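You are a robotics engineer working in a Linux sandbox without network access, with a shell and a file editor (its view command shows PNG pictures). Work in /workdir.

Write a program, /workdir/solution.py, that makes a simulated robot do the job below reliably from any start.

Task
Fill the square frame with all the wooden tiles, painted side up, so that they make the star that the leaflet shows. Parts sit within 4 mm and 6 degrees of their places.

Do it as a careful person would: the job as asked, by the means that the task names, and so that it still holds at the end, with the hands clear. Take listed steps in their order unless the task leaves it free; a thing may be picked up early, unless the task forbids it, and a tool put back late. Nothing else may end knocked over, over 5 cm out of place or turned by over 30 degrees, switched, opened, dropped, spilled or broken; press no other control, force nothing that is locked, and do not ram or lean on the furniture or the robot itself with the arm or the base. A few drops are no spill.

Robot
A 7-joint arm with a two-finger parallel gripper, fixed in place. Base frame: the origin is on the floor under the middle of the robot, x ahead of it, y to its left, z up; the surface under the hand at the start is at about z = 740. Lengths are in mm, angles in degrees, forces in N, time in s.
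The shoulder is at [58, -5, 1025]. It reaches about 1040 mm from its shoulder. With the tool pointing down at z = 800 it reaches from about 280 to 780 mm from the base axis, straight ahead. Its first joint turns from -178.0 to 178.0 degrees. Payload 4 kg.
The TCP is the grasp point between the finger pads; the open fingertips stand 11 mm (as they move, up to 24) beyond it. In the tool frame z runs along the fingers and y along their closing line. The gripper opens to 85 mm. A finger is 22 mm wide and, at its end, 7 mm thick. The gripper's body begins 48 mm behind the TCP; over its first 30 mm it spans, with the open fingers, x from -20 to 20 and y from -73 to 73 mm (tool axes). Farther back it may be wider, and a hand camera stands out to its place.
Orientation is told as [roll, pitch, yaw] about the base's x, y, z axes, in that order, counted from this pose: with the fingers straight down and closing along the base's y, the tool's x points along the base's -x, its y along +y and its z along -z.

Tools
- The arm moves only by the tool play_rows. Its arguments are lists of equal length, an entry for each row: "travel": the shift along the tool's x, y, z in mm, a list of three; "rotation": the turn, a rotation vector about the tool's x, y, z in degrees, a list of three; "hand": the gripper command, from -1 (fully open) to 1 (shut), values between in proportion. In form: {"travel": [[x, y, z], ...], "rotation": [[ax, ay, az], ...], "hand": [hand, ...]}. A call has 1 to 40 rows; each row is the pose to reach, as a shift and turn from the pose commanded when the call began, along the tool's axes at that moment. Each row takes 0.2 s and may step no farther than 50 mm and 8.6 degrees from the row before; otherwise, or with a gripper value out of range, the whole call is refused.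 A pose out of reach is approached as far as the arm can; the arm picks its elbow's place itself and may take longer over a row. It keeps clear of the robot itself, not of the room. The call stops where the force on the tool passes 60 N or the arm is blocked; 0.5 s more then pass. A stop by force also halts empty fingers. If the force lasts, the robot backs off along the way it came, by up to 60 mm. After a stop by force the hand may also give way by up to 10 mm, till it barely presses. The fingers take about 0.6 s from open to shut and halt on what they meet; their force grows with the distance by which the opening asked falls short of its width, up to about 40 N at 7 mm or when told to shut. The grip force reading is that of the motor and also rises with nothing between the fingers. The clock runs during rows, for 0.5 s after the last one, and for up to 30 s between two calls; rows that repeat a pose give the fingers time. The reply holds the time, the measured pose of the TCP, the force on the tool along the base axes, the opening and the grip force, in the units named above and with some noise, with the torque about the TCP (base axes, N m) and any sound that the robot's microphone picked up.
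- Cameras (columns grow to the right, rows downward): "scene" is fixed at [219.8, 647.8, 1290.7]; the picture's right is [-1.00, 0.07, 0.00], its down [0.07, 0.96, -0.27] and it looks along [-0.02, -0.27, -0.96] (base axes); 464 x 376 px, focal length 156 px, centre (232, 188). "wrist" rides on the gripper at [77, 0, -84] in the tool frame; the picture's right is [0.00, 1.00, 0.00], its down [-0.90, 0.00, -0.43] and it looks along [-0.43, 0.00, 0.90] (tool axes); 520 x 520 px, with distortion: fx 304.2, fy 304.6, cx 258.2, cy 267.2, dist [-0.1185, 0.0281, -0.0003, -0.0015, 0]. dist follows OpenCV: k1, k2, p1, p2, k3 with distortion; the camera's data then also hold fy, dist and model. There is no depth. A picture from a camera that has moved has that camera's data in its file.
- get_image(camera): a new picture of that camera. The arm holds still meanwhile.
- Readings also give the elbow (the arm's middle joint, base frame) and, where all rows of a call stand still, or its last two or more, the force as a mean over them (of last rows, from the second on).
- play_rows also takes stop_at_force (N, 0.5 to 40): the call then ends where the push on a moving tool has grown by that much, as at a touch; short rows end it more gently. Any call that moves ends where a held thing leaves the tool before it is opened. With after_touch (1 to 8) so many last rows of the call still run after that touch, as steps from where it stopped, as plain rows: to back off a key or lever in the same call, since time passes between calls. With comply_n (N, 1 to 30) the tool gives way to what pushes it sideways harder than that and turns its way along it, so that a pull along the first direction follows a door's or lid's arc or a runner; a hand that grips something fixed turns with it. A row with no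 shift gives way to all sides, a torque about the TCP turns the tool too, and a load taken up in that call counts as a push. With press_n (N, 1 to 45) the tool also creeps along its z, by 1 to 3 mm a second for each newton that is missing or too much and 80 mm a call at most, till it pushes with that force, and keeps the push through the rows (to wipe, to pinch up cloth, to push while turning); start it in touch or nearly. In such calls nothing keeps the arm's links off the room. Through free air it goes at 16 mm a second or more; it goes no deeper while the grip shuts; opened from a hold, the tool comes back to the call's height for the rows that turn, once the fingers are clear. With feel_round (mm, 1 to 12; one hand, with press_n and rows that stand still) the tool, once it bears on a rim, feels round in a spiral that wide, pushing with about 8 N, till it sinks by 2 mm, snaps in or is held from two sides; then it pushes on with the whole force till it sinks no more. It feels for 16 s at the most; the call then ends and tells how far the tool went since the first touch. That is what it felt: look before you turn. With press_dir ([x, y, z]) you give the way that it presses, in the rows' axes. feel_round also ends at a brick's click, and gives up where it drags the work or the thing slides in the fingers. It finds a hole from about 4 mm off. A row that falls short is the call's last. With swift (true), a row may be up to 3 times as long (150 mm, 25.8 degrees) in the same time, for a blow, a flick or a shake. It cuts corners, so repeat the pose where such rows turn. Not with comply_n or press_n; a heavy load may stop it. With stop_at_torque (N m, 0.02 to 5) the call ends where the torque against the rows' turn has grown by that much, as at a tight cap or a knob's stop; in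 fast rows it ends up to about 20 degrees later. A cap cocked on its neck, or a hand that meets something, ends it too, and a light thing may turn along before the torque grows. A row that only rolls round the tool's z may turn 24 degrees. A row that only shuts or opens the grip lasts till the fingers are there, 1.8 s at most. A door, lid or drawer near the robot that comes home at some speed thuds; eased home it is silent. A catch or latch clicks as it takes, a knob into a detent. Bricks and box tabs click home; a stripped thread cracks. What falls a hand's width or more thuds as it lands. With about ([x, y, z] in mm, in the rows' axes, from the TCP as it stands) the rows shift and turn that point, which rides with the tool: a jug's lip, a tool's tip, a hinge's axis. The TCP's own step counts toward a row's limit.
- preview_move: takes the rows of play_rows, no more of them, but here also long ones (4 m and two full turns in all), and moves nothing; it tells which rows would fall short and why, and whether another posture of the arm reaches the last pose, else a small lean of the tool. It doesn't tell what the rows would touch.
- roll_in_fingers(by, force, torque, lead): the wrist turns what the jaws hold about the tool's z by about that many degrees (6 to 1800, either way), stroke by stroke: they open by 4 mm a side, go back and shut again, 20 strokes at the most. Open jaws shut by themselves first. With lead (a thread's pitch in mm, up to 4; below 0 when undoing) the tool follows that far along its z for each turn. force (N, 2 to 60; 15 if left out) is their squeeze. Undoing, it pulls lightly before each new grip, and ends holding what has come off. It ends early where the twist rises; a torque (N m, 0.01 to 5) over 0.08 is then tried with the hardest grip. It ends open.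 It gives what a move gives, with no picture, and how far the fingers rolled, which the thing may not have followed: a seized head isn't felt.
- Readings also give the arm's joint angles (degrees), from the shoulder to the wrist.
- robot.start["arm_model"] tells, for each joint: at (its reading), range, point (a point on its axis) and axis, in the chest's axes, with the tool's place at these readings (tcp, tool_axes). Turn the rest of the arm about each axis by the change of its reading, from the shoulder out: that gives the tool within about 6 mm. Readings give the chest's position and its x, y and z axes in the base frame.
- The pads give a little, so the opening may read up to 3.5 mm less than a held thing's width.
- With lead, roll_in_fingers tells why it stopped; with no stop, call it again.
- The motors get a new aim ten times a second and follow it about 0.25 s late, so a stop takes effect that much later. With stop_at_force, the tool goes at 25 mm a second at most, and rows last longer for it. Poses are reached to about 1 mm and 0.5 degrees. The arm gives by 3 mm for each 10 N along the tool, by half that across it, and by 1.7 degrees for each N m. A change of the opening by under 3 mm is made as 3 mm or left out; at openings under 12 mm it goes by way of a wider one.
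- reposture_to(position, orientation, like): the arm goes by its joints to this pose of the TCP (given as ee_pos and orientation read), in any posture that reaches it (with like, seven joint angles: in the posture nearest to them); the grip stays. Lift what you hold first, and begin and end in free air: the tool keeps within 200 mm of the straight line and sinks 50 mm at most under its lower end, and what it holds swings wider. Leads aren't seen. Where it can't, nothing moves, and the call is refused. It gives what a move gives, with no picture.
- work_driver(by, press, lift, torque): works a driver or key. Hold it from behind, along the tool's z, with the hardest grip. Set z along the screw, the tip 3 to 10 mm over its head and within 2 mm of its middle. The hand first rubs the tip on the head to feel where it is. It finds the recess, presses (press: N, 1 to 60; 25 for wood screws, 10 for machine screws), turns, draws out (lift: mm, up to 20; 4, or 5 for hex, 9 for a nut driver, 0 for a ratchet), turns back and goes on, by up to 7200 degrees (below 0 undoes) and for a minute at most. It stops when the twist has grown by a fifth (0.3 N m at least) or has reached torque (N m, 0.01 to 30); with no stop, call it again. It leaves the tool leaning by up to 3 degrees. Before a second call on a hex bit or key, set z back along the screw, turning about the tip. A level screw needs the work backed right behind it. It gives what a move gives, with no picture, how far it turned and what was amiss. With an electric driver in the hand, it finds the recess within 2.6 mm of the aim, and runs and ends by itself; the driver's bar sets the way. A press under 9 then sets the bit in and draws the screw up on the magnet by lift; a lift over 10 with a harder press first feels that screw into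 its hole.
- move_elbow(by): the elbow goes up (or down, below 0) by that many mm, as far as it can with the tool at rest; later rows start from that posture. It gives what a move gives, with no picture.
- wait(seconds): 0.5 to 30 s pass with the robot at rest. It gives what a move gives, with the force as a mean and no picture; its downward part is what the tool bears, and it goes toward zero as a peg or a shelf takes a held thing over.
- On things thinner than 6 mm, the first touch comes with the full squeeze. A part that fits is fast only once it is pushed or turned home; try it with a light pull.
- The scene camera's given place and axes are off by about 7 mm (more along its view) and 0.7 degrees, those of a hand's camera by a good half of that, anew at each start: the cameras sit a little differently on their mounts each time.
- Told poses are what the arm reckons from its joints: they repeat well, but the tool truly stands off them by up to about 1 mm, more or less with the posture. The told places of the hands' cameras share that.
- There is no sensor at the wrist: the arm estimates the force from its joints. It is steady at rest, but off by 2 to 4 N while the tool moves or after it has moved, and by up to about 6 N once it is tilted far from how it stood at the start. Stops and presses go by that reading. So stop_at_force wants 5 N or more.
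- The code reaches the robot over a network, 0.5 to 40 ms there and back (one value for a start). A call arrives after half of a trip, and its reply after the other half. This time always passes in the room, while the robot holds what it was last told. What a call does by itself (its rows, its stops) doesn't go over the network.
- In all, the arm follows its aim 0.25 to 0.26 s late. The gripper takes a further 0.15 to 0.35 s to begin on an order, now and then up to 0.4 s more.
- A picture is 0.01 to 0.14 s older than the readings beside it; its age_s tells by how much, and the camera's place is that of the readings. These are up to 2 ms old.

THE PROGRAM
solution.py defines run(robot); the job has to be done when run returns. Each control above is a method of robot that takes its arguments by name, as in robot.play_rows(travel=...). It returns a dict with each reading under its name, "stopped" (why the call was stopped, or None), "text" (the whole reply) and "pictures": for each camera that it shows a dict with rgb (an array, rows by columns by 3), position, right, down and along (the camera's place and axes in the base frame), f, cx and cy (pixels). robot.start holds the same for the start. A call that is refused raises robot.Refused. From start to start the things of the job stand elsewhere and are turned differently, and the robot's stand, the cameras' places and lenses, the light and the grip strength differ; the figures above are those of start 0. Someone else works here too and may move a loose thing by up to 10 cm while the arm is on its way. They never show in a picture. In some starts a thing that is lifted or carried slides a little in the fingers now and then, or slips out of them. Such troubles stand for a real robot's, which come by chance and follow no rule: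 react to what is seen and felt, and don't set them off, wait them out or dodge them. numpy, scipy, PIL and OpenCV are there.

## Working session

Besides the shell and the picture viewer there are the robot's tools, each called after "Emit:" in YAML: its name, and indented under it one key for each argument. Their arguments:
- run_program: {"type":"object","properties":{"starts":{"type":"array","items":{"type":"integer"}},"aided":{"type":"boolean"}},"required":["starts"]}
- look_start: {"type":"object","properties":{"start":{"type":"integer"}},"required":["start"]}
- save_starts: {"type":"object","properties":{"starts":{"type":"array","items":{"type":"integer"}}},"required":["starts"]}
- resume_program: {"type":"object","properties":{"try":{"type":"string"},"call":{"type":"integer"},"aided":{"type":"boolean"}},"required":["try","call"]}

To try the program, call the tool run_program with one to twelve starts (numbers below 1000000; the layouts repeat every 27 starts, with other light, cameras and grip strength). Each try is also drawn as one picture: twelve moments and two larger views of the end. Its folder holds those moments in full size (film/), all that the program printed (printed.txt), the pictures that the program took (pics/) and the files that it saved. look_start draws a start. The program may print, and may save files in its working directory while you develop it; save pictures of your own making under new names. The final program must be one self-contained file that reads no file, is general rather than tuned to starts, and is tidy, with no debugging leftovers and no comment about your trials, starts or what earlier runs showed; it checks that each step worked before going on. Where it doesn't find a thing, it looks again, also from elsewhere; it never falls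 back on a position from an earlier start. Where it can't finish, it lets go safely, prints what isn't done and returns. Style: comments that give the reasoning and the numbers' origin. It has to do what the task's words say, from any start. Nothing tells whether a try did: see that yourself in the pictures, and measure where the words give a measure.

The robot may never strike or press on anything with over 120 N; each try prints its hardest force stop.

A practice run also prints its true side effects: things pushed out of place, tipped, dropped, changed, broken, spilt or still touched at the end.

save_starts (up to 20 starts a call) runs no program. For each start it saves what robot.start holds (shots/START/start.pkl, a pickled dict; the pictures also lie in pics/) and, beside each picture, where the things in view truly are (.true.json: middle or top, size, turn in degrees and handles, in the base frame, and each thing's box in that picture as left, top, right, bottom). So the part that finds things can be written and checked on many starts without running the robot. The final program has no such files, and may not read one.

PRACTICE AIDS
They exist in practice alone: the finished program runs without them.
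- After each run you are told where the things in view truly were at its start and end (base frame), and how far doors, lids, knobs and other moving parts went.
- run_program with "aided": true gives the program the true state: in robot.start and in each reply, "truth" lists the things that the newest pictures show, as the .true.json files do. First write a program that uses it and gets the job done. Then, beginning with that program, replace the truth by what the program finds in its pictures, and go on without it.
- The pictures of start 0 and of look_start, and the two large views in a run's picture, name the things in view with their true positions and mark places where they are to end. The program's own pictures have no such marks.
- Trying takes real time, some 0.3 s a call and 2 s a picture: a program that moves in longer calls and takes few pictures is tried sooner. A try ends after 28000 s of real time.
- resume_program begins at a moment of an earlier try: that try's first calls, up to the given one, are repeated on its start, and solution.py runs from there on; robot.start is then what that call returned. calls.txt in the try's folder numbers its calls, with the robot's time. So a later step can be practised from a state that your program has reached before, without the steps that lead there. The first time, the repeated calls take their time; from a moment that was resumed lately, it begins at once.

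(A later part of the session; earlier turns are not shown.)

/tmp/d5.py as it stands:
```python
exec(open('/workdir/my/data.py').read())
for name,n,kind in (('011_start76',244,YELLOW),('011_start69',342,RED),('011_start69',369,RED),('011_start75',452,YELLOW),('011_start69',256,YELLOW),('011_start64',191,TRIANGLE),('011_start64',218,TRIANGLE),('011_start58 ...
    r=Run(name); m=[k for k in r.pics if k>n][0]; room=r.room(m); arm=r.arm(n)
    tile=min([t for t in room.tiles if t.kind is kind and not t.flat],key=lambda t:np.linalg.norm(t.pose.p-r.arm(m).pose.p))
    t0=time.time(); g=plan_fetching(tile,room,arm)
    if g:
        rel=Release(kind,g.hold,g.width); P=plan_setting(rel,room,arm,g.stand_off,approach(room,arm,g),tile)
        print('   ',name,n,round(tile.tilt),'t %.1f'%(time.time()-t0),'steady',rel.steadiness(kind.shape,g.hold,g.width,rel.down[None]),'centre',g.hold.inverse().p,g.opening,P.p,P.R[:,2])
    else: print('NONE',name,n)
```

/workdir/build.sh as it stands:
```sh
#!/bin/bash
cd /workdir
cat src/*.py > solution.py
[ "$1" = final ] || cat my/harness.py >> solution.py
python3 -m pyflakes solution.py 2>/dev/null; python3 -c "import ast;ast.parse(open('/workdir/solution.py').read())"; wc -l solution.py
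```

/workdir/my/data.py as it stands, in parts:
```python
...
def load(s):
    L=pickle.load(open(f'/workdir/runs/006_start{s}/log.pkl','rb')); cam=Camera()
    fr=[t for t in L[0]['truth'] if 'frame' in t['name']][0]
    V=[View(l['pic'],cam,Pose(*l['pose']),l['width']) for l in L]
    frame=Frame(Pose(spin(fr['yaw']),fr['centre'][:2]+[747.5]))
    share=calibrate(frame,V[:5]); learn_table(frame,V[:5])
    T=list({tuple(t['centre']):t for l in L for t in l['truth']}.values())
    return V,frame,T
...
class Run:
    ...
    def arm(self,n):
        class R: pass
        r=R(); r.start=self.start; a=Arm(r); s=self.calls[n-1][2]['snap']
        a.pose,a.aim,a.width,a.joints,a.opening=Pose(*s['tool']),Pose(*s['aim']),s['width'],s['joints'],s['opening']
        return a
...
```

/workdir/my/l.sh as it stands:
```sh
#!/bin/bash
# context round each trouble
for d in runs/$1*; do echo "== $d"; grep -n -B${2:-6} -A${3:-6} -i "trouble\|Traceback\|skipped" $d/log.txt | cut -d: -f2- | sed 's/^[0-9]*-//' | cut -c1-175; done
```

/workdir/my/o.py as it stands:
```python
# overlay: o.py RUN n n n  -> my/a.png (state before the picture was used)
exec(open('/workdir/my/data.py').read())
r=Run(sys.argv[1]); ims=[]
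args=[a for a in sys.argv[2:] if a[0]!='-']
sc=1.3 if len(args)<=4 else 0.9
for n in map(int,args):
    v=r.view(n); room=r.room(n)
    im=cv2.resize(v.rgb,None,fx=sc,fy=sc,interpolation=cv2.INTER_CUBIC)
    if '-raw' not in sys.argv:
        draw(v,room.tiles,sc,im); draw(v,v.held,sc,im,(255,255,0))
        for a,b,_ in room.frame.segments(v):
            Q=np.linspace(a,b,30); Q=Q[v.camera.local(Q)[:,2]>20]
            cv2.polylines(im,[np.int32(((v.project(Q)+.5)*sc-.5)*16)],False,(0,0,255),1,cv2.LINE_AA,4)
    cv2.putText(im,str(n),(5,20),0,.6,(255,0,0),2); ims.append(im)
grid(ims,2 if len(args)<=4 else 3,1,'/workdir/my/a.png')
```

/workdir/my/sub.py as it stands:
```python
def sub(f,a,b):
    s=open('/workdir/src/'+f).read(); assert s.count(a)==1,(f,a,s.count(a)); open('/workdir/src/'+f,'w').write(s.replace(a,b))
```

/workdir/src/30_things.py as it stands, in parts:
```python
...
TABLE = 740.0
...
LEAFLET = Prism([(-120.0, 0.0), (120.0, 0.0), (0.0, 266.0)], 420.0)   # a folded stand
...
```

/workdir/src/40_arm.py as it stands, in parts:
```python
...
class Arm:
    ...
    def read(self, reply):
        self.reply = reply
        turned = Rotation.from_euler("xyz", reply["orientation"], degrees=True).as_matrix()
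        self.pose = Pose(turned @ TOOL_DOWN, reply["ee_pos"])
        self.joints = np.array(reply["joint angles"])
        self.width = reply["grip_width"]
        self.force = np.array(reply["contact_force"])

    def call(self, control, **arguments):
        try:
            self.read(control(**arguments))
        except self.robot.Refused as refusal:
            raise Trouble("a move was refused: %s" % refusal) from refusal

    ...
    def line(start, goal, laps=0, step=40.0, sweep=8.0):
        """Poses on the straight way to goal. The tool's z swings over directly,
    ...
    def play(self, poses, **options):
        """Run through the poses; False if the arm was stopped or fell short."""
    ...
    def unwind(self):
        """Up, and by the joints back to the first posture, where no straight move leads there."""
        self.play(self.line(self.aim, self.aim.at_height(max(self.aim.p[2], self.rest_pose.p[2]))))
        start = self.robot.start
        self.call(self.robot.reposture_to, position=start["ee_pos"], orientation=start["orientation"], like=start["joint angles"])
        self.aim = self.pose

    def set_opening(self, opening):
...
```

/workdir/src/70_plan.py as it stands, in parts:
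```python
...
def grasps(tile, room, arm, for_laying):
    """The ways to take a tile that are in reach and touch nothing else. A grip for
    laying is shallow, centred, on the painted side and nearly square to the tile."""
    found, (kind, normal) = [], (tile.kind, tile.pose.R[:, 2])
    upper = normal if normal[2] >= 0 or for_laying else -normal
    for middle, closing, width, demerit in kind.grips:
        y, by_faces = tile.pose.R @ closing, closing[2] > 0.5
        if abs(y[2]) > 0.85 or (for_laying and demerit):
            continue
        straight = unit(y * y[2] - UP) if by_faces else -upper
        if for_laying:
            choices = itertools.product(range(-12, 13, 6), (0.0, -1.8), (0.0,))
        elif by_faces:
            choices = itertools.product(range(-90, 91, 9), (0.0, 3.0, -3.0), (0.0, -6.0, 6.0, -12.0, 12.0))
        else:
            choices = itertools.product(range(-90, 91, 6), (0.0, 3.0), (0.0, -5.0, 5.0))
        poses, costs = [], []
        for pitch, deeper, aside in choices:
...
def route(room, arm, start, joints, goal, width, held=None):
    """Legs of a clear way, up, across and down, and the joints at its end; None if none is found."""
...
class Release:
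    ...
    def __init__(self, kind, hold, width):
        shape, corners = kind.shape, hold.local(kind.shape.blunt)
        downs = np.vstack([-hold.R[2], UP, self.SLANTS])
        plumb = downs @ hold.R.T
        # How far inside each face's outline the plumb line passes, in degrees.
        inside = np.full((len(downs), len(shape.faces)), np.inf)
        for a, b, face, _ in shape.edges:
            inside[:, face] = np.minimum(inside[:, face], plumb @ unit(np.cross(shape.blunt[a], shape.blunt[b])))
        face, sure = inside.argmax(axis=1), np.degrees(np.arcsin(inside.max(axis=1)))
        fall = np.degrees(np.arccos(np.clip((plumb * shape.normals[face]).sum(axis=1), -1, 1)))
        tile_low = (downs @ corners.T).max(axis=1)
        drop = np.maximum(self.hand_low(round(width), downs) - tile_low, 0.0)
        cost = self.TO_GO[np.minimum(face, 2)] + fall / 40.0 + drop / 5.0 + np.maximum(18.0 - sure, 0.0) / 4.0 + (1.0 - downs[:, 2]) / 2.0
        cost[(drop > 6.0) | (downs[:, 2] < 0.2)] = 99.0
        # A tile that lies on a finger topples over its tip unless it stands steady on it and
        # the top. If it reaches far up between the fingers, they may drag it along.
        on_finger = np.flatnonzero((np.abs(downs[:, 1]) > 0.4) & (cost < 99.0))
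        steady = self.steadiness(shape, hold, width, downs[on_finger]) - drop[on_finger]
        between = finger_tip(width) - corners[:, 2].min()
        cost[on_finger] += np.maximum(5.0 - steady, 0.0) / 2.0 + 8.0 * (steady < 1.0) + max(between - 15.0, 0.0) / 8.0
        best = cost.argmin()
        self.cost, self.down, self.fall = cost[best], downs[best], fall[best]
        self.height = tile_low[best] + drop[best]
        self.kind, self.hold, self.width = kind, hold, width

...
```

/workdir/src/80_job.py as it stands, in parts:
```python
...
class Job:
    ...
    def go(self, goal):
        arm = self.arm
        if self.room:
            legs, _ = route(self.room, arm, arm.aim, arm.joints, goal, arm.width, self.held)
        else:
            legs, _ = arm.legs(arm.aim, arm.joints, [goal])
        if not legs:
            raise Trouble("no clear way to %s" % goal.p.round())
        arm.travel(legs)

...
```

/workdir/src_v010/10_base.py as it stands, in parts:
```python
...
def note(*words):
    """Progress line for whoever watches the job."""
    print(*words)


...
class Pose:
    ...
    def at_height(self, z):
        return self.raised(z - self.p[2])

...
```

```bash
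cd /workdir; python3 - <<'E'
exec(open('my/sub.py').read())
sub('40_arm.py','''        """Up, and by the joints back to the first posture, where no straight move leads there."""
        self.play(self.line(self.aim, self.aim.at_height(max(self.aim.p[2], self.rest_pose.p[2]))))
        start = self.robot.start
        self.call(self.robot.reposture_to, position=start["ee_pos"], orientation=start["orientation"], like=start["joint angles"])
        self.aim = self.pose
''','''        """Up, and by the joints back to the first posture; no straight move untwists the wrist.
        The tool may sink 50 mm on the way, so it starts and ends that far over the leaflet."""
        high = TABLE + LEAFLET.outline[:, 1].max() + 55.0
        self.play(self.line(self.aim, self.aim.at_height(max(self.aim.p[2], high))))
        self.call(self.robot.reposture_to, position=self.rest_pose.at_height(high).p.tolist(),
                  orientation=self.robot.start["orientation"], like=self.robot.start["joint angles"])
        self.aim = self.pose
''')
sub('80_job.py','''        arm = self.arm
        if self.room:
            legs, _ = route(''','''        arm = self.arm
        # A wrist that has wound round in a slanting pose would soon meet the end of a joint.
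        if not self.grasp and abs(arm.joints[4]) > 105.0:
            note("unwind", arm.joints)
            arm.unwind()
        if self.room:
            legs, _ = route(''')
sub('70_plan.py','''        cost[(drop > 6.0) | (downs[:, 2] < 0.2)] = 99.0
''','''        cost[(drop > 6.0) | (downs[:, 2] < 0.2)] = 99.0
        # Held by its sides, a tile tips reliably only about the fingers' closing line.
        cost += 20.0 * np.maximum(np.abs(downs[:, 1]) - 0.12, 0.0) * (abs(hold.R[2, 1]) < 0.5)
''')
sub('70_plan.py','''        if abs(y[2]) > 0.85 or (for_laying and demerit):
            continue
''','''        # A grip by friction alone squeezes out a tile that stands on its side.
        if abs(y[2]) > 0.85 or (for_laying and demerit) or (demerit > 1.0 and abs(normal[2]) < 0.7):
            continue
''')
E
cat my/exp_flip.py; python3 - <<'E'
import pickle,numpy as np
for d in ('013_start1','013_start3'):
    st,calls=pickle.load(open('/workdir/runs/'+d+'/calls.pkl','rb'))
    print(d,[(i+1,int(c[2]['joint angles'][4]),int(c[2]['joint angles'][5]),int(c[2]['grip_width'])) for i,c in enumerate(calls) if 'joint angles' in c[2] and abs(c[2]['joint angles'][4])>105][:40])
E
python3 /tmp/d5.py
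```

```text
def _work(self):
    frame, views = self.find_the_frame(); self.focus = frame.pose.p
    self.survey(frame, views)
    room, arm = self.room, self.arm
    dice = np.random.default_rng(int(abs(frame.pose.p[0])))
    for k in range(20):
        kind = (RED, TRIANGLE, YELLOW, RED, TRIANGLE, SQUARE)[k % 6]
        try:
            for goal in ('side', 'flat'):
                tiles = [t for t in room.tiles if t.kind is kind]
                if goal == 'side':
                    if any(80 < t.tilt < 100 for t in tiles): continue
                    tiles.sort(key=lambda t: (t.tilt < 150, abs(np.linalg.norm((t.pose.p - arm.shoulder)[:2]) - 560)))
                    Release.TO_GO = np.array([14.0, 14.0, 0.0])
                else:
                    tiles = [t for t in tiles if 80 < t.tilt < 100]
                    Release.TO_GO = np.array([12.0, 0.0, 6.0])
                for tile in tiles[:2]:
                    if not tile.examined and not tile.flat: self.look_closely(tile.pose.p)
                    tile.mishaps = int(dice.choice([0, 0, 1, 2])) if goal == 'flat' else 0
                    g = plan_fetching(tile, room, arm)
                    if not g: continue
                    before = tile.tilt; tile.mishaps = 1
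                    self.take(g); rest = list(room.tiles)
                    self.set_down()
                    rel = Release(kind, g.hold, g.width)
                    new = min([t for t in room.tiles if t.kind is kind], key=lambda t: np.linalg.norm(t.pose.p - self.focus))
                    note("EXP", goal, kind.name[:3], "tilt %.0f -> %.0f moved %.0f" % (before, new.tilt, np.linalg.norm((new.pose.p - self.focus)[:2])), "fall %.0f cost %.1f" % (rel.fall, rel.cost), rel.down,
                         "steady %.1f" % rel.steadiness(kind.shape, g.hold, g.width, rel.down[None])[0], g.hold.inverse().p, g.hold.inverse().R[:, 0])
                    break
        except Trouble as t:
            note("TROUBLE", t); Release.TO_GO = np.array([12.0, 0.0, 6.0]); self.recover()
Job.work = _work
013_start1 [(46, 121, -89, 84), (48, 111, -91, 84), (50, 117, -98, 84), (52, 123, -88, 84), (53, 125, -79, 84), (55, 114, -80, 84), (56, 108, -79, 84), (58, 116, -85, 84), (68, 106, -23, 16), (72, 108, -25, 22), (73, 107, -25, 85), (74, 132, -75, 85), (76, 145, -72, 85), (78, 152, -95, 85), (80, 152, -95, 49), (81, 151, -87, 49), (82, 151, -87, 32), (83, 151, -89, 32), (84, 152, -90, 32), (92, 130, -85, 85), (94, 148, -71, 85), (96, 140, -84, 85), (98, 167, -76, 85), (100, 167, -76, 49), (101, 163, -69, 49), (102, 163, -69, 32), (103, 163, -71, 32), (104, 164, -72, 32), (106, 106, -56, 32), (107, 105, -55, 32), (110, 109, -58, 39), (111, 109, -58, 85), (112, 132, -76, 85), (114, 153, -61, 85), (116, 145, -74, 85), (118, 154, -77, 85), (120, 154, -77, 63), (121, 152, -69, 63), (122, 152, -69, 46), (123, 153, -71, 46)]
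013_start3 [(106, 115, 23, 21), (107, 119, 24, 21), (108, 121, 24, 21), (109, 121, 24, 28), (110, 120, 24, 28), (111, 120, 24, 85), (141, 107, 79, 49), (142, 107, 79, 32), (534, 132, -77, 85), (536, 153, -61, 85), (538, 145, -74, 85), (540, 145, -74, 85)]
fetch: cost 6.0, of it release 3.0, fall 40 21.0 [-0.15  0.52 -0.84] [-0.21  0.77  0.6 ]
    011_start76 244 62 t 0.6 steady [4.01] centre [-12.    -0.    28.78] 38.0 [568.28 164.16 793.05] [ 0.56  0.56 -0.6 ]
fetch: cost 5.1, of it release 3.5, fall 39 27.0 [ 0.2  -0.24 -0.95] [-0.45  0.77  0.45]
    011_start69 342 92 t 1.7 steady [3.07] centre [-6.    0.   25.44] 44.0 [214.97 606.56 805.7 ] [-0.84  0.3  -0.45]
fetch: cost 5.1, of it release 3.5, fall 39 27.0 [ 0.31 -0.01 -0.95] [-0.45 -0.77  0.45]
    011_start69 369 93 t 1.8 steady [3.1] centre [-6.   -0.   25.44] 44.0 [183.32 571.92 805.71] [-0.45  0.77 -0.45]
fetch: cost 3.0, of it release 1.8, fall 37 21.0 [ 0.03 -0.   -1.  ] [0.  0.8 0.6]
    011_start75 452 92 t 1.2 steady [4.75] centre [ 0.    0.   31.78] 38.0 [ 584.   -187.46  791.86] [-0.27 -0.75 -0.6 ]
fetch: cost 4.1, of it release 1.8, fall 37 21.0 [-0.5   0.5  -0.71] [ 0.  -0.8  0.6]
    011_start69 256 91 t 0.8 steady [4.75] centre [-6.    0.   31.78] 38.0 [514.58 267.23 791.99] [ 0.27  0.75 -0.6 ]
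fetch: cost 4.1, of it release 1.9, fall 43 16.0 [ 0.18  0.68 -0.71] [ 0.42 -0.73  0.53]
    011_start64 191 91 t 0.9 steady [3.72] centre [ 0.    0.   31.95] 33.0 [643.53 266.71 799.78] [ 0.8  -0.29 -0.53]
fetch: cost 5.8, of it release 4.1, fall 56 32.526911934581186 [ 0.25  0.7  -0.67] [-0.97  0.    0.25]
    011_start64 218 180 t 1.6 steady [-9.86] centre [ 1.49  5.42 24.32] 49.526911934581186 [283.81 504.95 791.24] [-0.17  0.95 -0.25]
fetch: cost 3.5, of it release 1.5, fall 43 16.0 [ 0.54 -0.46 -0.71] [ 0.42 -0.73  0.53]
    011_start58 148 93 t 0.8 steady [4.57] centre [ 0.    0.   28.95] 27.0 [628.14 177.41 798.21] [ 0.65  0.55 -0.53]
fetch: cost 0.2, of it release 0.1, fall 0 32.526911934581186 [-0.17  0.32 -0.93] [-0.59  0.    0.81]
    010_start16 134 24 t 1.3 steady [5.42] centre [-1.18  5.42 21.6 ] 49.526911934581186 [588.86 387.55 766.16] [ 0.1   0.58 -0.81]
```

```bash
cd /workdir; cat > solution.py <<'E'
def run(robot):
    print(robot.start["ee_pos"], robot.start["orientation"], robot.start["joint angles"])
    r = robot.reposture_to(position=[454.1, 84.7, 1061.0], orientation=[0.0,0.0,0.0], like=[-29.7, 24.0, -60.8, 90.2, 21.2, 78.4, 146.7])
    print(r["text"])
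    r = robot.play_rows(travel=[[0,0,10]], rotation=[[0,0,0]], hand=[-1])
    print(r["text"])
E
sed -n 44,48p runs/013_start1/calls.txt | cut -c1-150
```

```text
44 94.3 s play_rows
45 95.7 s play_rows
46 99.2 s play_rows
47 99.2 s get_image
48 103.5 s play_rows
```

Emit:
resume_program:
  try: "013_start1"
  call: 46

```text
start 1: the program ran to its end; ended at 110 s after 2 calls; force stops 0; side effects: none; picture: runs/014_start1/film.png
truly, at the start (base frame, mm): square tile frame middle [459.0, 497.0, 748.0], turned -44.0 degrees; square tile middle [49.0, 686.0, 758.0], turned -39.0 degrees; square tile middle [367.0, 630.0, 764.0], turned 162.0 degrees; square tile middle [632.0, 155.0, 764.0], turned 32.0 degrees; square tile middle [608.0, 380.0, 764.0], turned -40.0 degrees; triangle tile middle [229.0, 519.0, 764.0], turned 57.0 degrees; triangle tile middle [202.0, 634.0, 764.0], turned 50.0 degrees; triangle tile middle [619.0, 259.0, 764.0], turned 45.0 degrees; triangle tile middle [792.0, 207.0, 752.0], turned 39.0 degrees; diamond tile middle [160.0, 581.0, 766.0], turned -44.0 degrees; diamond tile middle [179.0, 753.0, 766.0], turned -39.0 degrees; diamond tile middle [462.0, 282.0, 766.0], turned -105.0 degrees; diamond tile middle [690.0, 199.0, 766.0], turned -47.0 degrees; diamond tile middle [134.0, 696.0, 769.0], turned -43.0 degrees; diamond tile middle [278.0, 581.0, 769.0], turned -43.0 degrees; diamond tile middle [573.0, 211.0, 769.0], turned -40.0 degrees
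truly, at the end (base frame, mm): square tile frame middle [459.0, 497.0, 748.0], turned -44.0 degrees; square tile middle [49.0, 686.0, 758.0], turned -39.0 degrees; square tile middle [367.0, 630.0, 764.0], turned 162.0 degrees; square tile middle [632.0, 155.0, 764.0], turned 32.0 degrees; square tile middle [608.0, 380.0, 764.0], turned -40.0 degrees; triangle tile middle [229.0, 519.0, 764.0], turned 57.0 degrees; triangle tile middle [202.0, 634.0, 764.0], turned 50.0 degrees; triangle tile middle [619.0, 259.0, 764.0], turned 45.0 degrees; triangle tile middle [792.0, 207.0, 752.0], turned 39.0 degrees; diamond tile middle [160.0, 581.0, 766.0], turned -44.0 degrees; diamond tile middle [179.0, 753.0, 766.0], turned -39.0 degrees; diamond tile middle [462.0, 282.0, 766.0], turned -105.0 degrees; diamond tile middle [690.0, 199.0, 766.0], turned -47.0 degrees; diamond tile middle [134.0, 696.0, 769.0], turned -43.0 degrees; diamond tile middle [278.0, 581.0, 769.0], turned -43.0 degrees; diamond tile middle [733.0, 67.0, 753.0], turned 65.0 degrees
[704.7, 88.9, 864.4] [-0.4, -0.1, -44.6] [29.0, 66.8, 68.0, 50.9, 121.9, -89.1, -27.5]
t: 109.0
ee_pos: [454.2, 84.6, 1061.3]
orientation: [-0.1, -0.2, -0.1]
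contact_force: [-0.3, -1.0, 0.4]
wrist_torque: [0.01, -0.15, -0.01]
grip_width: 84.8
grasp_force: 0.1
joint angles: [-30.3, 23.3, -62.2, 87.4, 20.9, 81.7, 147.0]
elbow: [194.8, -89.1, 1413.0]
chest position: [-0.0, 0.1, 1024.7]
chest axes: [[1.0, 0.0, 0.0], [0.0, 1.0, 0.0], [0.0, 0.0, 1.0]]
t: 109.7
ee_pos: [453.3, 84.8, 1050.8]
orientation: [-0.1, -0.1, -0.1]
contact_force: [-0.5, -1.1, 1.2]
wrist_torque: [0.08, -0.07, 0.07]
grip_width: 84.8
grasp_force: 0.1
joint angles: [-30.2, 23.7, -61.9, 89.0, 21.3, 80.0, 146.5]
elbow: [197.0, -90.0, 1411.9]
joints allow a turn about the tool's z of: [340.0, -70.0]
chest position: [-0.0, 0.1, 1024.7]
chest axes: [[1.0, 0.0, 0.0], [0.0, 1.0, 0.0], [0.0, 0.0, 1.0]]
```

```bash
cd /workdir; ./build.sh
```

```text
1921 solution.py
```

Emit:
run_program:
  starts: [85,91,96,102,103,105]

```text
start 85: the program ran to its end; ended at 0 s after 1 calls; force stops 0; side effects: none; picture: runs/015_start85/film.png
truly, at the start (base frame, mm): square tile frame middle [423.0, 465.0, 748.0], turned -45.0 degrees; square tile middle [24.0, 647.0, 764.0], turned -63.0 degrees; square tile middle [298.0, 619.0, 764.0], turned -38.0 degrees; square tile middle [578.0, 120.0, 764.0], turned -52.0 degrees; square tile middle [621.0, 334.0, 764.0], turned -168.0 degrees; triangle tile middle [226.0, 476.0, 764.0], turned -107.0 degrees; triangle tile middle [228.0, 683.0, 764.0], turned 112.0 degrees; triangle tile middle [569.0, 233.0, 764.0], turned 40.0 degrees; triangle tile middle [770.0, 218.0, 756.0], turned 71.0 degrees; diamond tile middle [130.0, 580.0, 766.0], turned -50.0 degrees; diamond tile middle [153.0, 793.0, 766.0], turned -22.0 degrees; diamond tile middle [458.0, 259.0, 766.0], turned -53.0 degrees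; diamond tile middle [687.0, 103.0, 756.0], turned 17.0 degrees; diamond tile middle [115.0, 697.0, 769.0], turned -49.0 degrees; diamond tile middle [246.0, 568.0, 769.0], turned -49.0 degrees; diamond tile middle [518.0, 189.0, 769.0], turned -45.0 degrees
truly, at the end (base frame, mm): square tile frame middle [423.0, 465.0, 748.0], turned -45.0 degrees; square tile middle [24.0, 647.0, 764.0], turned -63.0 degrees; square tile middle [298.0, 619.0, 764.0], turned -38.0 degrees; square tile middle [578.0, 120.0, 764.0], turned -52.0 degrees; square tile middle [621.0, 334.0, 764.0], turned -168.0 degrees; triangle tile middle [226.0, 476.0, 764.0], turned -107.0 degrees; triangle tile middle [228.0, 683.0, 764.0], turned 112.0 degrees; triangle tile middle [569.0, 233.0, 764.0], turned 40.0 degrees; triangle tile middle [770.0, 218.0, 756.0], turned 71.0 degrees; diamond tile middle [130.0, 580.0, 766.0], turned -50.0 degrees; diamond tile middle [153.0, 793.0, 766.0], turned -22.0 degrees; diamond tile middle [458.0, 259.0, 766.0], turned -53.0 degrees; diamond tile middle [687.0, 103.0, 756.0], turned 17.0 degrees; diamond tile middle [115.0, 697.0, 769.0], turned -49.0 degrees; diamond tile middle [246.0, 568.0, 769.0], turned -49.0 degrees; diamond tile middle [518.0, 189.0, 769.0], turned -45.0 degrees
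Traceback (most recent call last):
  File "solution.py", line 1913, in run
    _run(_Spy(robot))
    ~~~~^^^^^^^^^^^^^
  File "solution.py", line 1869, in run
    part()
    ~~~~^^
  File "solution.py", line 1826, in work
    frame, views = self.find_the_frame()
                   ~~~~~~~~~~~~~~~~~~~^^
  File "solution.py", line 1520, in find_the_frame
    for point in [guess.pose.p] * bool(guess) + sweep:
                  ^^^^^^^^^^
AttributeError: 'NoneType' object has no attribute 'pose'

t 0 cpu 4 troubles 0

start 91: the program ran to its end; ended at 954 s after 492 calls; force stops 0; side effects: none; picture: runs/015_start91/film.png
truly, at the start (base frame, mm): square tile frame middle [494.0, 465.0, 748.0], turned -45.0 degrees; square tile middle [99.0, 631.0, 762.0], turned 171.0 degrees; square tile middle [399.0, 607.0, 764.0], turned 147.0 degrees; square tile middle [652.0, 109.0, 764.0], turned -78.0 degrees; square tile middle [708.0, 339.0, 764.0], turned 131.0 degrees; triangle tile middle [333.0, 472.0, 756.0], turned -15.0 degrees; triangle tile middle [318.0, 719.0, 764.0], turned -65.0 degrees; triangle tile middle [670.0, 232.0, 764.0], turned 36.0 degrees; triangle tile middle [784.0, 203.0, 764.0], turned 35.0 degrees; diamond tile middle [153.0, 572.0, 756.0], turned 141.0 degrees; diamond tile middle [243.0, 757.0, 766.0], turned -42.0 degrees; diamond tile middle [476.0, 272.0, 756.0], turned -75.0 degrees; diamond tile middle [730.0, 162.0, 766.0], turned -56.0 degrees; diamond tile middle [184.0, 706.0, 769.0], turned 116.0 degrees; diamond tile middle [332.0, 580.0, 769.0], turned -46.0 degrees; diamond tile middle [616.0, 191.0, 769.0], turned -48.0 degrees
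truly, at the end (base frame, mm): square tile frame middle [494.0, 465.0, 748.0], turned -45.0 degrees; square tile middle [494.0, 385.0, 755.0], turned 136.0 degrees; square tile middle [413.0, 466.0, 755.0], turned 135.0 degrees; square tile middle [494.0, 546.0, 755.0], turned -45.0 degrees; square tile middle [574.0, 465.0, 755.0], turned 135.0 degrees; triangle tile middle [448.0, 421.0, 755.0], turned -135.0 degrees; triangle tile middle [539.0, 420.0, 755.0], turned -45.0 degrees; triangle tile middle [540.0, 510.0, 755.0], turned 45.0 degrees; triangle tile middle [448.0, 511.0, 755.0], turned 135.0 degrees; diamond tile middle [534.0, 482.0, 758.0], turned -180.0 degrees; diamond tile middle [477.0, 506.0, 758.0], turned -89.0 degrees; diamond tile middle [453.0, 449.0, 758.0], turned 0.0 degrees; diamond tile middle [510.0, 425.0, 758.0], turned -90.0 degrees; diamond tile middle [477.0, 425.0, 761.0], turned 45.0 degrees; diamond tile middle [453.0, 482.0, 761.0], turned -44.0 degrees; diamond tile middle [511.0, 506.0, 761.0], turned -135.0 degrees
The star is complete.
t 953.5 cpu 72 troubles 1 [69 138] the arm did not get there: stopped in row 10: the held thing left the tool; the commanded pose is now the measured one

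start 96: the program ran to its end; ended at 812 s after 425 calls; force stops 0; side effects: none; picture: runs/015_start96/film.png
truly, at the start (base frame, mm): square tile frame middle [352.0, 465.0, 748.0], turned -45.0 degrees; square tile middle [-12.0, 627.0, 764.0], turned -98.0 degrees; square tile middle [235.0, 653.0, 764.0], turned -102.0 degrees; square tile middle [535.0, 122.0, 764.0], turned -48.0 degrees; square tile middle [523.0, 365.0, 764.0], turned 150.0 degrees; triangle tile middle [139.0, 430.0, 756.0], turned -103.0 degrees; triangle tile middle [122.0, 631.0, 764.0], turned 43.0 degrees; triangle tile middle [502.0, 268.0, 764.0], turned 95.0 degrees; triangle tile middle [635.0, 222.0, 764.0], turned 43.0 degrees; diamond tile middle [74.0, 583.0, 766.0], turned -51.0 degrees; diamond tile middle [133.0, 820.0, 756.0], turned -48.0 degrees; diamond tile middle [405.0, 252.0, 766.0], turned -49.0 degrees; diamond tile middle [587.0, 174.0, 766.0], turned -48.0 degrees; diamond tile middle [61.0, 700.0, 769.0], turned -49.0 degrees; diamond tile middle [191.0, 570.0, 769.0], turned -49.0 degrees; diamond tile middle [411.0, 135.0, 756.0], turned -57.0 degrees
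truly, at the end (base frame, mm): square tile frame middle [352.0, 465.0, 748.0], turned -45.0 degrees; square tile middle [352.0, 386.0, 755.0], turned -135.0 degrees; square tile middle [271.0, 466.0, 755.0], turned -135.0 degrees; square tile middle [433.0, 465.0, 755.0], turned -45.0 degrees; square tile middle [352.0, 546.0, 755.0], turned 135.0 degrees; triangle tile middle [307.0, 420.0, 755.0], turned -135.0 degrees; triangle tile middle [398.0, 510.0, 755.0], turned 45.0 degrees; triangle tile middle [307.0, 510.0, 755.0], turned 135.0 degrees; triangle tile middle [397.0, 419.0, 755.0], turned -45.0 degrees; diamond tile middle [336.0, 506.0, 758.0], turned -89.0 degrees; diamond tile middle [311.0, 449.0, 758.0], turned -179.0 degrees; diamond tile middle [369.0, 426.0, 758.0], turned -90.0 degrees; diamond tile middle [393.0, 482.0, 758.0], turned 0.0 degrees; diamond tile middle [370.0, 506.0, 761.0], turned -134.0 degrees; diamond tile middle [393.0, 448.0, 761.0], turned -45.0 degrees; diamond tile middle [335.0, 425.0, 761.0], turned -135.0 degrees
The star is complete.
t 811.8 cpu 70 troubles 0

start 102: the program ran to its end; ended at 850 s after 442 calls; force stops 0; side effects: none; picture: runs/015_start102/film.png
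truly, at the start (base frame, mm): square tile frame middle [562.0, 188.0, 748.0], turned -81.0 degrees; square tile middle [422.0, 585.0, 764.0], turned -52.0 degrees; square tile middle [616.0, 350.0, 764.0], turned -69.0 degrees; square tile middle [469.0, -241.0, 764.0], turned -85.0 degrees; square tile middle [601.0, -55.0, 764.0], turned 42.0 degrees; triangle tile middle [466.0, 376.0, 764.0], turned 12.0 degrees; triangle tile middle [666.0, 473.0, 756.0], turned -9.0 degrees; triangle tile middle [523.0, -141.0, 764.0], turned 7.0 degrees; triangle tile middle [608.0, -222.0, 764.0], turned 6.0 degrees; diamond tile middle [393.0, 470.0, 756.0], turned -92.0 degrees; diamond tile middle [594.0, 577.0, 766.0], turned -83.0 degrees; diamond tile middle [416.0, -6.0, 764.0], turned -86.0 degrees; diamond tile middle [541.0, -232.0, 766.0], turned -86.0 degrees; diamond tile middle [522.0, 568.0, 769.0], turned -87.0 degrees; diamond tile middle [544.0, 386.0, 769.0], turned -87.0 degrees; diamond tile middle [456.0, -150.0, 769.0], turned -78.0 degrees
truly, at the end (base frame, mm): square tile frame middle [562.0, 188.0, 748.0], turned -81.0 degrees; square tile middle [628.0, 141.0, 755.0], turned -81.0 degrees; square tile middle [610.0, 254.0, 755.0], turned -81.0 degrees; square tile middle [515.0, 123.0, 755.0], turned -81.0 degrees; square tile middle [497.0, 235.0, 755.0], turned 9.0 degrees; triangle tile middle [626.0, 199.0, 755.0], turned 9.0 degrees; triangle tile middle [499.0, 178.0, 755.0], turned -171.0 degrees; triangle tile middle [551.0, 251.0, 755.0], turned 99.0 degrees; triangle tile middle [573.0, 126.0, 755.0], turned -81.0 degrees; diamond tile middle [606.0, 178.0, 758.0], turned 144.0 degrees; diamond tile middle [520.0, 198.0,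 758.0], turned -36.0 degrees; diamond tile middle [552.0, 145.0, 758.0], turned -127.0 degrees; diamond tile middle [572.0, 231.0, 758.0], turned -125.0 degrees; diamond tile middle [600.0, 212.0, 761.0], turned -171.0 degrees; diamond tile middle [540.0, 224.0, 761.0], turned -80.0 degrees; diamond tile middle [526.0, 165.0, 761.0], turned 9.0 degrees
The star is complete.
t 849.5 cpu 65 troubles 4 [84 160] the arm did not get there: stopped in row 3: the held thing left the tool; the commanded pose is now the measured one|[147 279] the fingers met something on the way to the white triangle|[195 370] the fingers met something on the way to the white triangle|[396 758] the arm did not get there: stopped in row 6: the held thing left the tool; the commanded pose is now the measured one

start 103: the program ran to its end; ended at 657 s after 353 calls; force stops 0; side effects: none; picture: runs/015_start103/film.png
truly, at the start (base frame, mm): square tile frame middle [431.0, 475.0, 748.0], turned 37.0 degrees; square tile middle [22.0, 660.0, 764.0], turned 136.0 degrees; square tile middle [332.0, 612.0, 764.0], turned 149.0 degrees; square tile middle [606.0, 122.0, 764.0], turned -48.0 degrees; square tile middle [579.0, 356.0, 764.0], turned -41.0 degrees; triangle tile middle [178.0, 496.0, 764.0], turned 172.0 degrees; triangle tile middle [242.0, 689.0, 764.0], turned 155.0 degrees; triangle tile middle [589.0, 235.0, 764.0], turned 44.0 degrees; triangle tile middle [754.0, 188.0, 760.0], turned -86.0 degrees; diamond tile middle [131.0, 577.0, 766.0], turned -54.0 degrees; diamond tile middle [162.0, 816.0, 758.0], turned 25.0 degrees; diamond tile middle [414.0, 285.0, 761.0], turned 90.0 degrees; diamond tile middle [658.0, 174.0, 766.0],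 turned -48.0 degrees; diamond tile middle [124.0, 694.0, 769.0], turned -53.0 degrees; diamond tile middle [246.0, 557.0, 769.0], turned -53.0 degrees; diamond tile middle [481.0, 198.0, 769.0], turned -111.0 degrees
truly, at the end (base frame, mm): square tile frame middle [431.0, 475.0, 748.0], turned 37.0 degrees; square tile middle [351.0, 486.0, 755.0], turned 127.0 degrees; square tile middle [511.0, 464.0, 755.0], turned 127.0 degrees; square tile middle [420.0, 395.0, 755.0], turned -53.0 degrees; square tile middle [443.0, 555.0, 755.0], turned -52.0 degrees; triangle tile middle [380.0, 437.0, 755.0], turned -143.0 degrees; triangle tile middle [393.0, 526.0, 755.0], turned 127.0 degrees; triangle tile middle [482.0, 513.0, 755.0], turned 38.0 degrees; triangle tile middle [470.0, 424.0, 755.0], turned -53.0 degrees; diamond tile middle [443.0, 432.0, 758.0], turned -98.0 degrees; diamond tile middle [389.0, 465.0, 758.0], turned -8.0 degrees; diamond tile middle [421.0, 518.0, 758.0], turned 83.0 degrees; diamond tile middle [474.0, 486.0, 758.0], turned -8.0 degrees; diamond tile middle [409.0, 437.0, 761.0], turned 37.0 degrees; diamond tile middle [394.0, 497.0, 761.0], turned -53.0 degrees; diamond tile middle [454.0, 513.0, 761.0], turned -142.0 degrees
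The star is complete.
t 657.1 cpu 51 troubles 1 [38 81] the fingers did not close on the green square as they should

start 105: the program ran to its end; ended at 750 s after 392 calls; force stops 0; side effects: none; picture: runs/015_start105/film.png
truly, at the start (base frame, mm): square tile frame middle [401.0, 447.0, 748.0], turned -140.0 degrees; square tile middle [-13.0, 607.0, 761.0], turned -171.0 degrees; square tile middle [312.0, 586.0, 764.0], turned 15.0 degrees; square tile middle [561.0, 100.0, 764.0], turned 34.0 degrees; square tile middle [507.0, 333.0, 764.0], turned -121.0 degrees; triangle tile middle [153.0, 438.0, 761.0], turned -53.0 degrees; triangle tile middle [80.0, 539.0, 764.0], turned -15.0 degrees; triangle tile middle [534.0, 206.0, 764.0], turned -25.0 degrees; triangle tile middle [715.0, 197.0, 764.0], turned 171.0 degrees; diamond tile middle [254.0, 721.0, 756.0], turned 108.0 degrees; diamond tile middle [151.0, 762.0, 766.0], turned 43.0 degrees; diamond tile middle [404.0, 179.0, 764.0], turned -158.0 degrees; diamond tile middle [639.0, 139.0, 766.0], turned -43.0 degrees; diamond tile middle [91.0, 669.0, 769.0], turned -50.0 degrees; diamond tile middle [221.0, 538.0, 769.0], turned -49.0 degrees; diamond tile middle [457.0, 125.0, 765.0], turned -136.0 degrees
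truly, at the end (base frame, mm): square tile frame middle [401.0, 447.0, 748.0], turned -140.0 degrees; square tile middle [409.0, 527.0, 755.0], turned 130.0 degrees; square tile middle [393.0, 366.0, 755.0], turned 40.0 degrees; square tile middle [481.0, 438.0, 755.0], turned 40.0 degrees; square tile middle [321.0, 455.0, 755.0], turned -141.0 degrees; triangle tile middle [352.0, 406.0, 755.0], turned -140.0 degrees; triangle tile middle [452.0, 486.0, 755.0], turned 40.0 degrees; triangle tile middle [441.0, 397.0, 755.0], turned -50.0 degrees; triangle tile middle [361.0, 496.0, 755.0], turned 130.0 degrees; diamond tile middle [414.0, 404.0, 758.0], turned -95.0 degrees; diamond tile middle [389.0, 488.0, 758.0], turned 85.0 degrees; diamond tile middle [442.0, 459.0, 758.0], turned 175.0 degrees; diamond tile middle [359.0, 434.0, 758.0], turned -6.0 degrees; diamond tile middle [422.0, 486.0, 761.0], turned 40.0 degrees; diamond tile middle [363.0, 467.0, 761.0], turned -51.0 degrees; diamond tile middle [381.0, 408.0, 761.0], turned -140.0 degrees
The star is complete.
t 750.3 cpu 59 troubles 2 [59 120] the green square did not come up|[106 203] the arm did not get there: stopped in row 6: the held thing left the tool; the commanded pose is now the measured one
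```

```bash
cd /workdir; head -5 runs/015_start85/log.txt; ls runs/015_start85/pics; my/l.sh 015_start102 5 8; my/l.sh 015_start103 5 6; my/l.sh 015_start105 4 6; my/l.sh 015_start91 4 6
```

```text
[1 0] frame? 0.3 0.45 [ 589. 1246.  739.]
[1 0] frame? 0.23 0.58 [ 576. 1176.  743.]
[1 0] frame? 0.2 0.58 [ 534. 1227.  730.]
[1 0] Traceback (most recent call last):
  File "solution.py", line 1913, in run
000_scene.json
000_scene.png
000_wrist.json
000_wrist.png
001_scene.json
001_scene.png
== runs/015_start102
[76 147] frame share 0.95 0.96 [ 0.23  0.32  0.1  -0.   -0.    0.09]
[76 147]   follow green 0.84 0.88 [-0.24  0.1   0.   -0.   -0.   -0.5 ]
[78 150] take green square [ 468.8 -240.4  764. ] tilt 0 cost 0.0 [-0. -0. -1.] 63.0
[78 150]   follow green 0.95 0.77 [ 0.78 -0.95  0.   -0.    0.    0.08]
[81 156] width 46.5 46.0 25.0
[84 160] TROUBLE: the arm did not get there: stopped in row 3: the held thing left the tool; the commanded pose is now the measured one
[91 173] tile? red diamond [ 479. -107.  762.] 2 share 0.92 area 2008 [ 473.5 -113.7  769.5] 0
[91 173] tile? green square [ 466. -240.  762.] 3 share 0.87 area 1817 [ 465.1 -240.7  764. ] 0
[94 182] take green square [ 465.1 -240.7  764. ] tilt 0 cost 0.0 [ 0. -0. -1.] 63.0
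[94 182]   follow green 0.95 0.87 [ 0.44 -0.2   0.   -0.   -0.    0.02]
[97 188] width 46.5 46.0 24.5
[101 194] held 0.93 0.93 [ 0.4   0.09 -0.02  0.   -0.    0.14] [ 0.48  0.08 -0.14  0.    0.02  0.16]
[101 194] frame share 0.87 0.93 [-0.15 -1.21 -0.07 -0.   -0.   -0.07]
[103 199] lay green square least 1.6 lift 0.4 err [-0.16 -0.15  0.1  -0.    0.    0.09] [-0.16  0.05  0.1  -0.    0.    0.09] True high 0.5 [-0.7  2.9  2.2]
-
[137 256]   follow green 0.94 1.00 [ 0.49  0.11  0.    0.    0.   -0.63]
[137 256]   follow green 0.82 0.86 [ 0.01  0.04  0.   -0.    0.    0.07]
 cost 2.8, of it release 0.0, fall 0 65.05382386916237 [-0.  0. -1.] [0. 0. 1.]
[145 274] take white triangle [ 530.1 -140.4  764. ] tilt 0 cost 2.8 [-0.  0. -1.] 82.05382386916237
[145 274]   follow white 0.95 0.85 [-0.7   0.4   0.   -0.    0.   -0.05]
[147 279] TROUBLE: the fingers met something on the way to the white triangle
 cost 7.2, of it release 4.3, fall 52 16.0 [ 0.01  0.59 -0.81] [ 0.62 -0.62  0.49]
[158 303] take white triangle [666.3 474.5 752.7] tilt 91 cost 2.8 [ 0.01  0.59 -0.81] 33.0
[158 303]   follow white 0.87 1.00 [ 0.01 -0.32  0.01  0.01 -0.08 -0.51]
[161 309] width 16.1 16.0 24.6
[164 311] held 0.89 0.89 [-0.    0.42 -0.   -0.   -0.    0.9 ] [-0.02  0.37  0.02 -0.03 -0.01  0.95]
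[164 311] set down [597. -69. 797.] fall 51 cost 4.0 [ 0.62 -0.62  0.49]
[167 319]   touched False [0.1 0.1 0.2]
[176 336] tile? white triangle [591. -86. 762.] 3 share 0.82 area 1007 [591.2 -89.  764. ] 0
-
[191 361]   follow green 0.79 0.86 [-0.13  0.04  0.    0.    0.    0.4 ]
[191 361]   follow green 0.83 1.00 [ 0.17 -0.49  0.    0.   -0.    0.34]
 cost 3.1, of it release 0.0, fall 0 65.05382386916237 [-0.21 -0.02 -0.98] [ 0.21 -0.    0.98]
[193 366] take white triangle [ 529.1 -139.4  764. ] tilt 0 cost 3.1 [-0.21 -0.02 -0.98] 82.05382386916237
[193 366]   follow white 0.94 0.63 [-0.03 -0.58  0.   -0.    0.    0.01]
[195 370] TROUBLE: the fingers met something on the way to the white triangle
 cost 3.0, of it release 0.1, fall 1 46.0 [-0.32  0.25 -0.91] [ 0.39 -0.    0.92]
[207 398] take white triangle [ 529.3 -140.2  764. ] tilt 0 cost 3.0 [-0.32  0.25 -0.91] 63.0
[207 398]   follow white 0.94 0.76 [-0.24 -0.11  0.    0.    0.   -0.18]
[210 404] width 45.8 46.0 25.1
[213 407] held 0.83 0.93 [ 0.6  -0.39 -0.01  0.    0.    0.27] [ 1.31 -0.84 -1.61 -0.02 -0.45  0.38]
[213 407] set down [715. -84. 765.] fall 0 cost 0.1 [0.41 0.   0.91]
[216 414]   touched False [-0.1 -0.4 -0.2]
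[230 440] take white triangle [707.3 -83.5 748. ] tilt 0 cost 1.2 [ 0.  0. -1.] 49.526911934581186
-
[388 742]   follow yello 0.88 1.00 [-0.29 -0.47  0.   -0.    0.    0.14]
[388 742]   follow yello 0.94 0.96 [ 0.41  0.12  0.   -0.   -0.   -0.37]
[390 747] take red diamond [ 473.  -112.8  769.5] tilt 0 cost 0.0 [-0. -0. -1.] 49.526911934581186
[390 747]   follow red d 0.93 0.99 [ 0.08 -0.56  0.    0.    0.   -0.55]
[393 754] width 32.9 32.526911934581186 24.7
[396 758] TROUBLE: the arm did not get there: stopped in row 6: the held thing left the tool; the commanded pose is now the measured one
[397 758] trouble: the tile has slipped out
[404 773] tile? red diamond [509.  44. 762.] 2 share 0.87 area 1656 [514.2  43.1 753.5] 0
[407 779] take red diamond [514.2  43.1 753.5] tilt 0 cost 0.0 [ 0.  0. -1.] 49.526911934581186
[407 779]   follow red d 0.95 0.96 [-1.46  1.02  0.    0.   -0.    0.21]
[410 786] width 32.9 32.526911934581186 24.7
[414 791] held 0.87 0.87 [ 1.58 -0.57  0.07  0.    0.    0.58] [ 1.22 -0.61  0.65 -0.01  0.1   0.57]
[414 791] frame share 0.96 0.94 [-0.12 -0.53 -0.12  0.   -0.   -0.02]
[416 800] lay red diamond least 0.5 lift 1.2 err [ 0.04 -0.05  0.11 -0.11  0.08 -0.21] [ 0.54 -0.05 -0.09 -0.11  0.08 -0.21] True high 1.1 [-0.8  2.2  0.6]
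[420 805] frame share 0.96 0.95 [ 0.11 -0.15  0.29 -0.   -0.   -0.03]
== runs/015_start103
[31 48] tile? white triangle [233. 693. 762.] 5 share 0.99 area 1031 [236.2 690.7 764. ] 0
[31 48] tile? white triangle [170. 496. 762.] 2 share 0.96 area 997 [172.1 496.6 764. ] 0
[34 74] take green square [331.  612.1 764. ] tilt 0 cost 0.0 [-0.  0. -1.] 63.0
[34 74]   follow green 0.94 0.86 [ 0.57  0.22  0.   -0.   -0.    0.04]
[37 79] width 0.0 46.0 29.5
[38 81] TROUBLE: the fingers did not close on the green square as they should
[46 95] tile? green square [274. 621. 762.] 3 share 0.98 area 1756 [273.2 619.9 764. ] 0
[48 99] take green square [578.4 355.8 764. ] tilt 0 cost 0.0 [ 0. -0. -1.] 63.0
[48 99]   follow green 0.90 0.87 [ 0.41 -0.21  0.   -0.    0.   -0.11]
[51 106] width 46.4 46.0 40.6
[55 111] held 0.90 0.89 [0.51 0.07 0.03 0.   0.   0.02] [ 0.35  0.09  0.36  0.   -0.12 -0.02]
[55 111] frame share 0.92 0.92 [ 0.45 -0.14  0.01  0.    0.    0.01]
== runs/015_start105
[52 109]   follow green 0.68 0.96 [ 0.76  0.15  0.   -0.   -0.    0.21]
[54 111] take green square [311.8 585.  764. ] tilt 0 cost 0.0 [ 0. -0. -1.] 63.0
[54 111]   follow green 0.94 0.89 [ 0.47  0.34  0.   -0.   -0.    0.  ]
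[57 117] width 46.4 46.0 37.7
[59 120] TROUBLE: the green square did not come up
[60 121] trouble: the tile has slipped out
[67 135] tile? green square [312. 580. 762.] 3 share 0.95 area 1911 [312.5 579.8 764. ] 0
[67 135] tile? white triangle [309. 626. 762.] 3 share 0.00 area -15 [306.7 585.5 750.8] 1
[70 143] take green square [312.5 579.8 764. ] tilt 0 cost 0.0 [ 0.  0. -1.] 63.0
[70 143]   follow green 0.93 0.92 [ 0.32 -0.04  0.   -0.   -0.   -0.07]
[73 149] width 46.4 46.0 37.8
[77 154] held 0.70 0.71 [0.59 0.32 0.   0.   0.   0.06] [ 0.59  0.33 -0.07  0.    0.97 -0.03]
-
[98 189]   follow green 0.92 0.94 [ 0.17 -0.35  0.   -0.    0.   -0.23]
[100 193] take green square [-12.8 606.5 760.8] tilt 27 cost 0.3 [ 0.31  0.32 -0.89] 63.0
[100 193]   follow green 0.95 0.91 [ 0.21 -0.07  0.02  0.04 -0.03  0.17]
[103 199] width 46.4 46.0 37.5
[106 203] TROUBLE: the arm did not get there: stopped in row 6: the held thing left the tool; the commanded pose is now the measured one
[113 217] tile? green square [ 98. 622. 762.] 3 share 0.83 area 1650 [ 97.9 623.8 764. ] 0
[115 223] take green square [ 97.9 623.8 764. ] tilt 0 cost 0.0 [-0.  0. -1.] 63.0
[115 223]   follow green 0.88 0.96 [ 0.22 -0.03  0.   -0.    0.    0.12]
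[118 229] width 46.4 46.0 37.7
[122 235] held 0.73 0.74 [0.38 0.66 0.   0.   0.   0.15] [ 0.44  0.63 -0.11  0.01  0.81  0.16]
[122 235] frame share 0.87 0.94 [ 0.48  0.04 -0.2  -0.    0.    0.22]
== runs/015_start91
[61 123]   follow green 0.87 0.95 [-0.49  0.13  0.   -0.    0.    0.16]
[63 126] take green square [653.3 108.6 764. ] tilt 0 cost 0.0 [-0. -0. -1.] 63.0
[63 126]   follow green 0.95 0.82 [-0.66  0.5   0.   -0.   -0.   -0.02]
[66 133] width 46.4 46.0 32.1
[69 138] TROUBLE: the arm did not get there: stopped in row 10: the held thing left the tool; the commanded pose is now the measured one
[77 152] frame share 0.94 0.96 [-0.29  0.07  0.11  0.   -0.   -0.07]
[77 152] tile? green square [556. 316. 762.] 2 share 0.82 area 1389 [538.8 323.7 762.1] 154
[77 152] tile? white triangle [587. 378. 762.] 3 share 0.00 area -41 [604.2 338.8 764. ] 0
[92 183] take green square [100.  631.4 762.1] tilt 27 cost 0.3 [ 0.3   0.35 -0.89] 63.0
[92 183]   follow green 0.92 0.97 [-0.11 -0.49  0.    0.04  0.3   0.54]
[95 189] width 46.8 46.0 32.8
```

```bash
cd /workdir; python3 - <<'E'
exec(open('my/data.py').read())
im=cv2.imread('runs/015_start85/pics/001_scene.png'); cv2.imwrite('my/b.png',cv2.resize(im,None,fx=2,fy=2,interpolation=cv2.INTER_CUBIC))
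print(open('runs/015_start85/pics/001_scene.json').read())
r=Run('015_start102')
for n in (146,147,194,195): print(r.calls[n-1][2]['text'][:400] if r.calls[n-1][0]!='get_image' else '', '\n', r.calls[n-1][2]['ee_pos'])
print([n for n in r.pics if 135<n<210])
E
python3 my/o.py 015_start102 145 193 207 152
```

```text
{"position": [402.0, -642.5, 1456.2], "right": [0.9675, -0.2527, 0.0], "down": [-0.0722, -0.2764, -0.9583], "along": [0.2422, 0.9272, -0.2857], "f": 232.0, "cx": 232.0, "cy": 188.0, "age_s": 0.095}
t: 275.7
ee_pos: [539.5, -140.1, 835.5]
orientation: [0.0, -0.1, -173.7]
contact_force: [-0.7, 2.7, 0.7]
mean force: [-0.76, 2.65, 0.61]
wrist_torque: [-0.31, -0.1, -0.11]
grip_width: 82.2
grasp_force: 0.0
joint angles: [21.0, 56.7, 70.3, 94.1, -56.1, 71.4, 67.7]
elbow: [394.9, 118.2, 1251.0]
joints allow a turn about the tool's z of: [250.0, -200.0]
chest position: [-0.1, -0.1, 1024.5]
chest axes 
 [539.5, -140.1, 835.5]
t: 278.8
ee_pos: [539.3, -139.3, 787.8]
orientation: [-0.6, 0.3, -173.8]
contact_force: [-1.9, 1.4, 1.9]
wrist_torque: [-0.12, -0.13, -0.07]
grip_width: 82.2
grasp_force: 0.0
joint angles: [19.3, 60.2, 66.3, 96.3, -60.7, 66.7, 70.6]
elbow: [411.0, 113.0, 1229.0]
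joints allow a turn about the tool's z of: [250.0, -200.0]
chest position: [-0.1, -0.1, 1024.5]
chest axes: [[1.0, 0.0, 0.0], [0.0, 1.0,  
 [539.3, -139.3, 787.8]
t: 367.3
ee_pos: [552.6, -137.2, 833.8]
orientation: [0.0, -11.9, -173.8]
contact_force: [-0.6, 2.9, 1.5]
mean force: [-0.62, 2.96, 1.47]
wrist_torque: [-0.41, -0.14, 0.19]
grip_width: 82.2
grasp_force: 0.2
joint angles: [17.8, 63.1, 69.1, 77.9, -48.5, 84.0, 56.1]
elbow: [423.2, 107.0, 1210.0]
joints allow a turn about the tool's z of: [240.0, -190.0]
chest position: [-0.1, -0.1, 1024.5]
chest axe 
 [552.6, -137.2, 833.8]
t: 370.4
ee_pos: [542.2, -139.9, 787.1]
orientation: [-0.1, -11.9, -173.8]
contact_force: [-0.4, 2.8, 1.4]
wrist_torque: [-0.38, 0.03, 0.18]
grip_width: 82.2
grasp_force: 0.0
joint angles: [17.7, 66.2, 66.9, 82.0, -51.3, 78.7, 58.5]
elbow: [431.9, 108.9, 1189.9]
joints allow a turn about the tool's z of: [240.0, -190.0]
chest position: [-0.1, -0.1, 1024.5]
chest axes: [[1.0, 0.0, 0.0], [0.0, 1.0,  
 [542.2, -139.9, 787.1]
[137, 139, 141, 143, 145, 151, 153, 155, 158, 164, 172, 174, 176, 178, 185, 191, 193, 201, 203, 205, 207]Traceback (most recent call last):
  File "/workdir/my/o.py", line 7, in <module>
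    v=r.view(n); room=r.room(n)
  File "<string>", line 41, in view
KeyError: 'snap'
```

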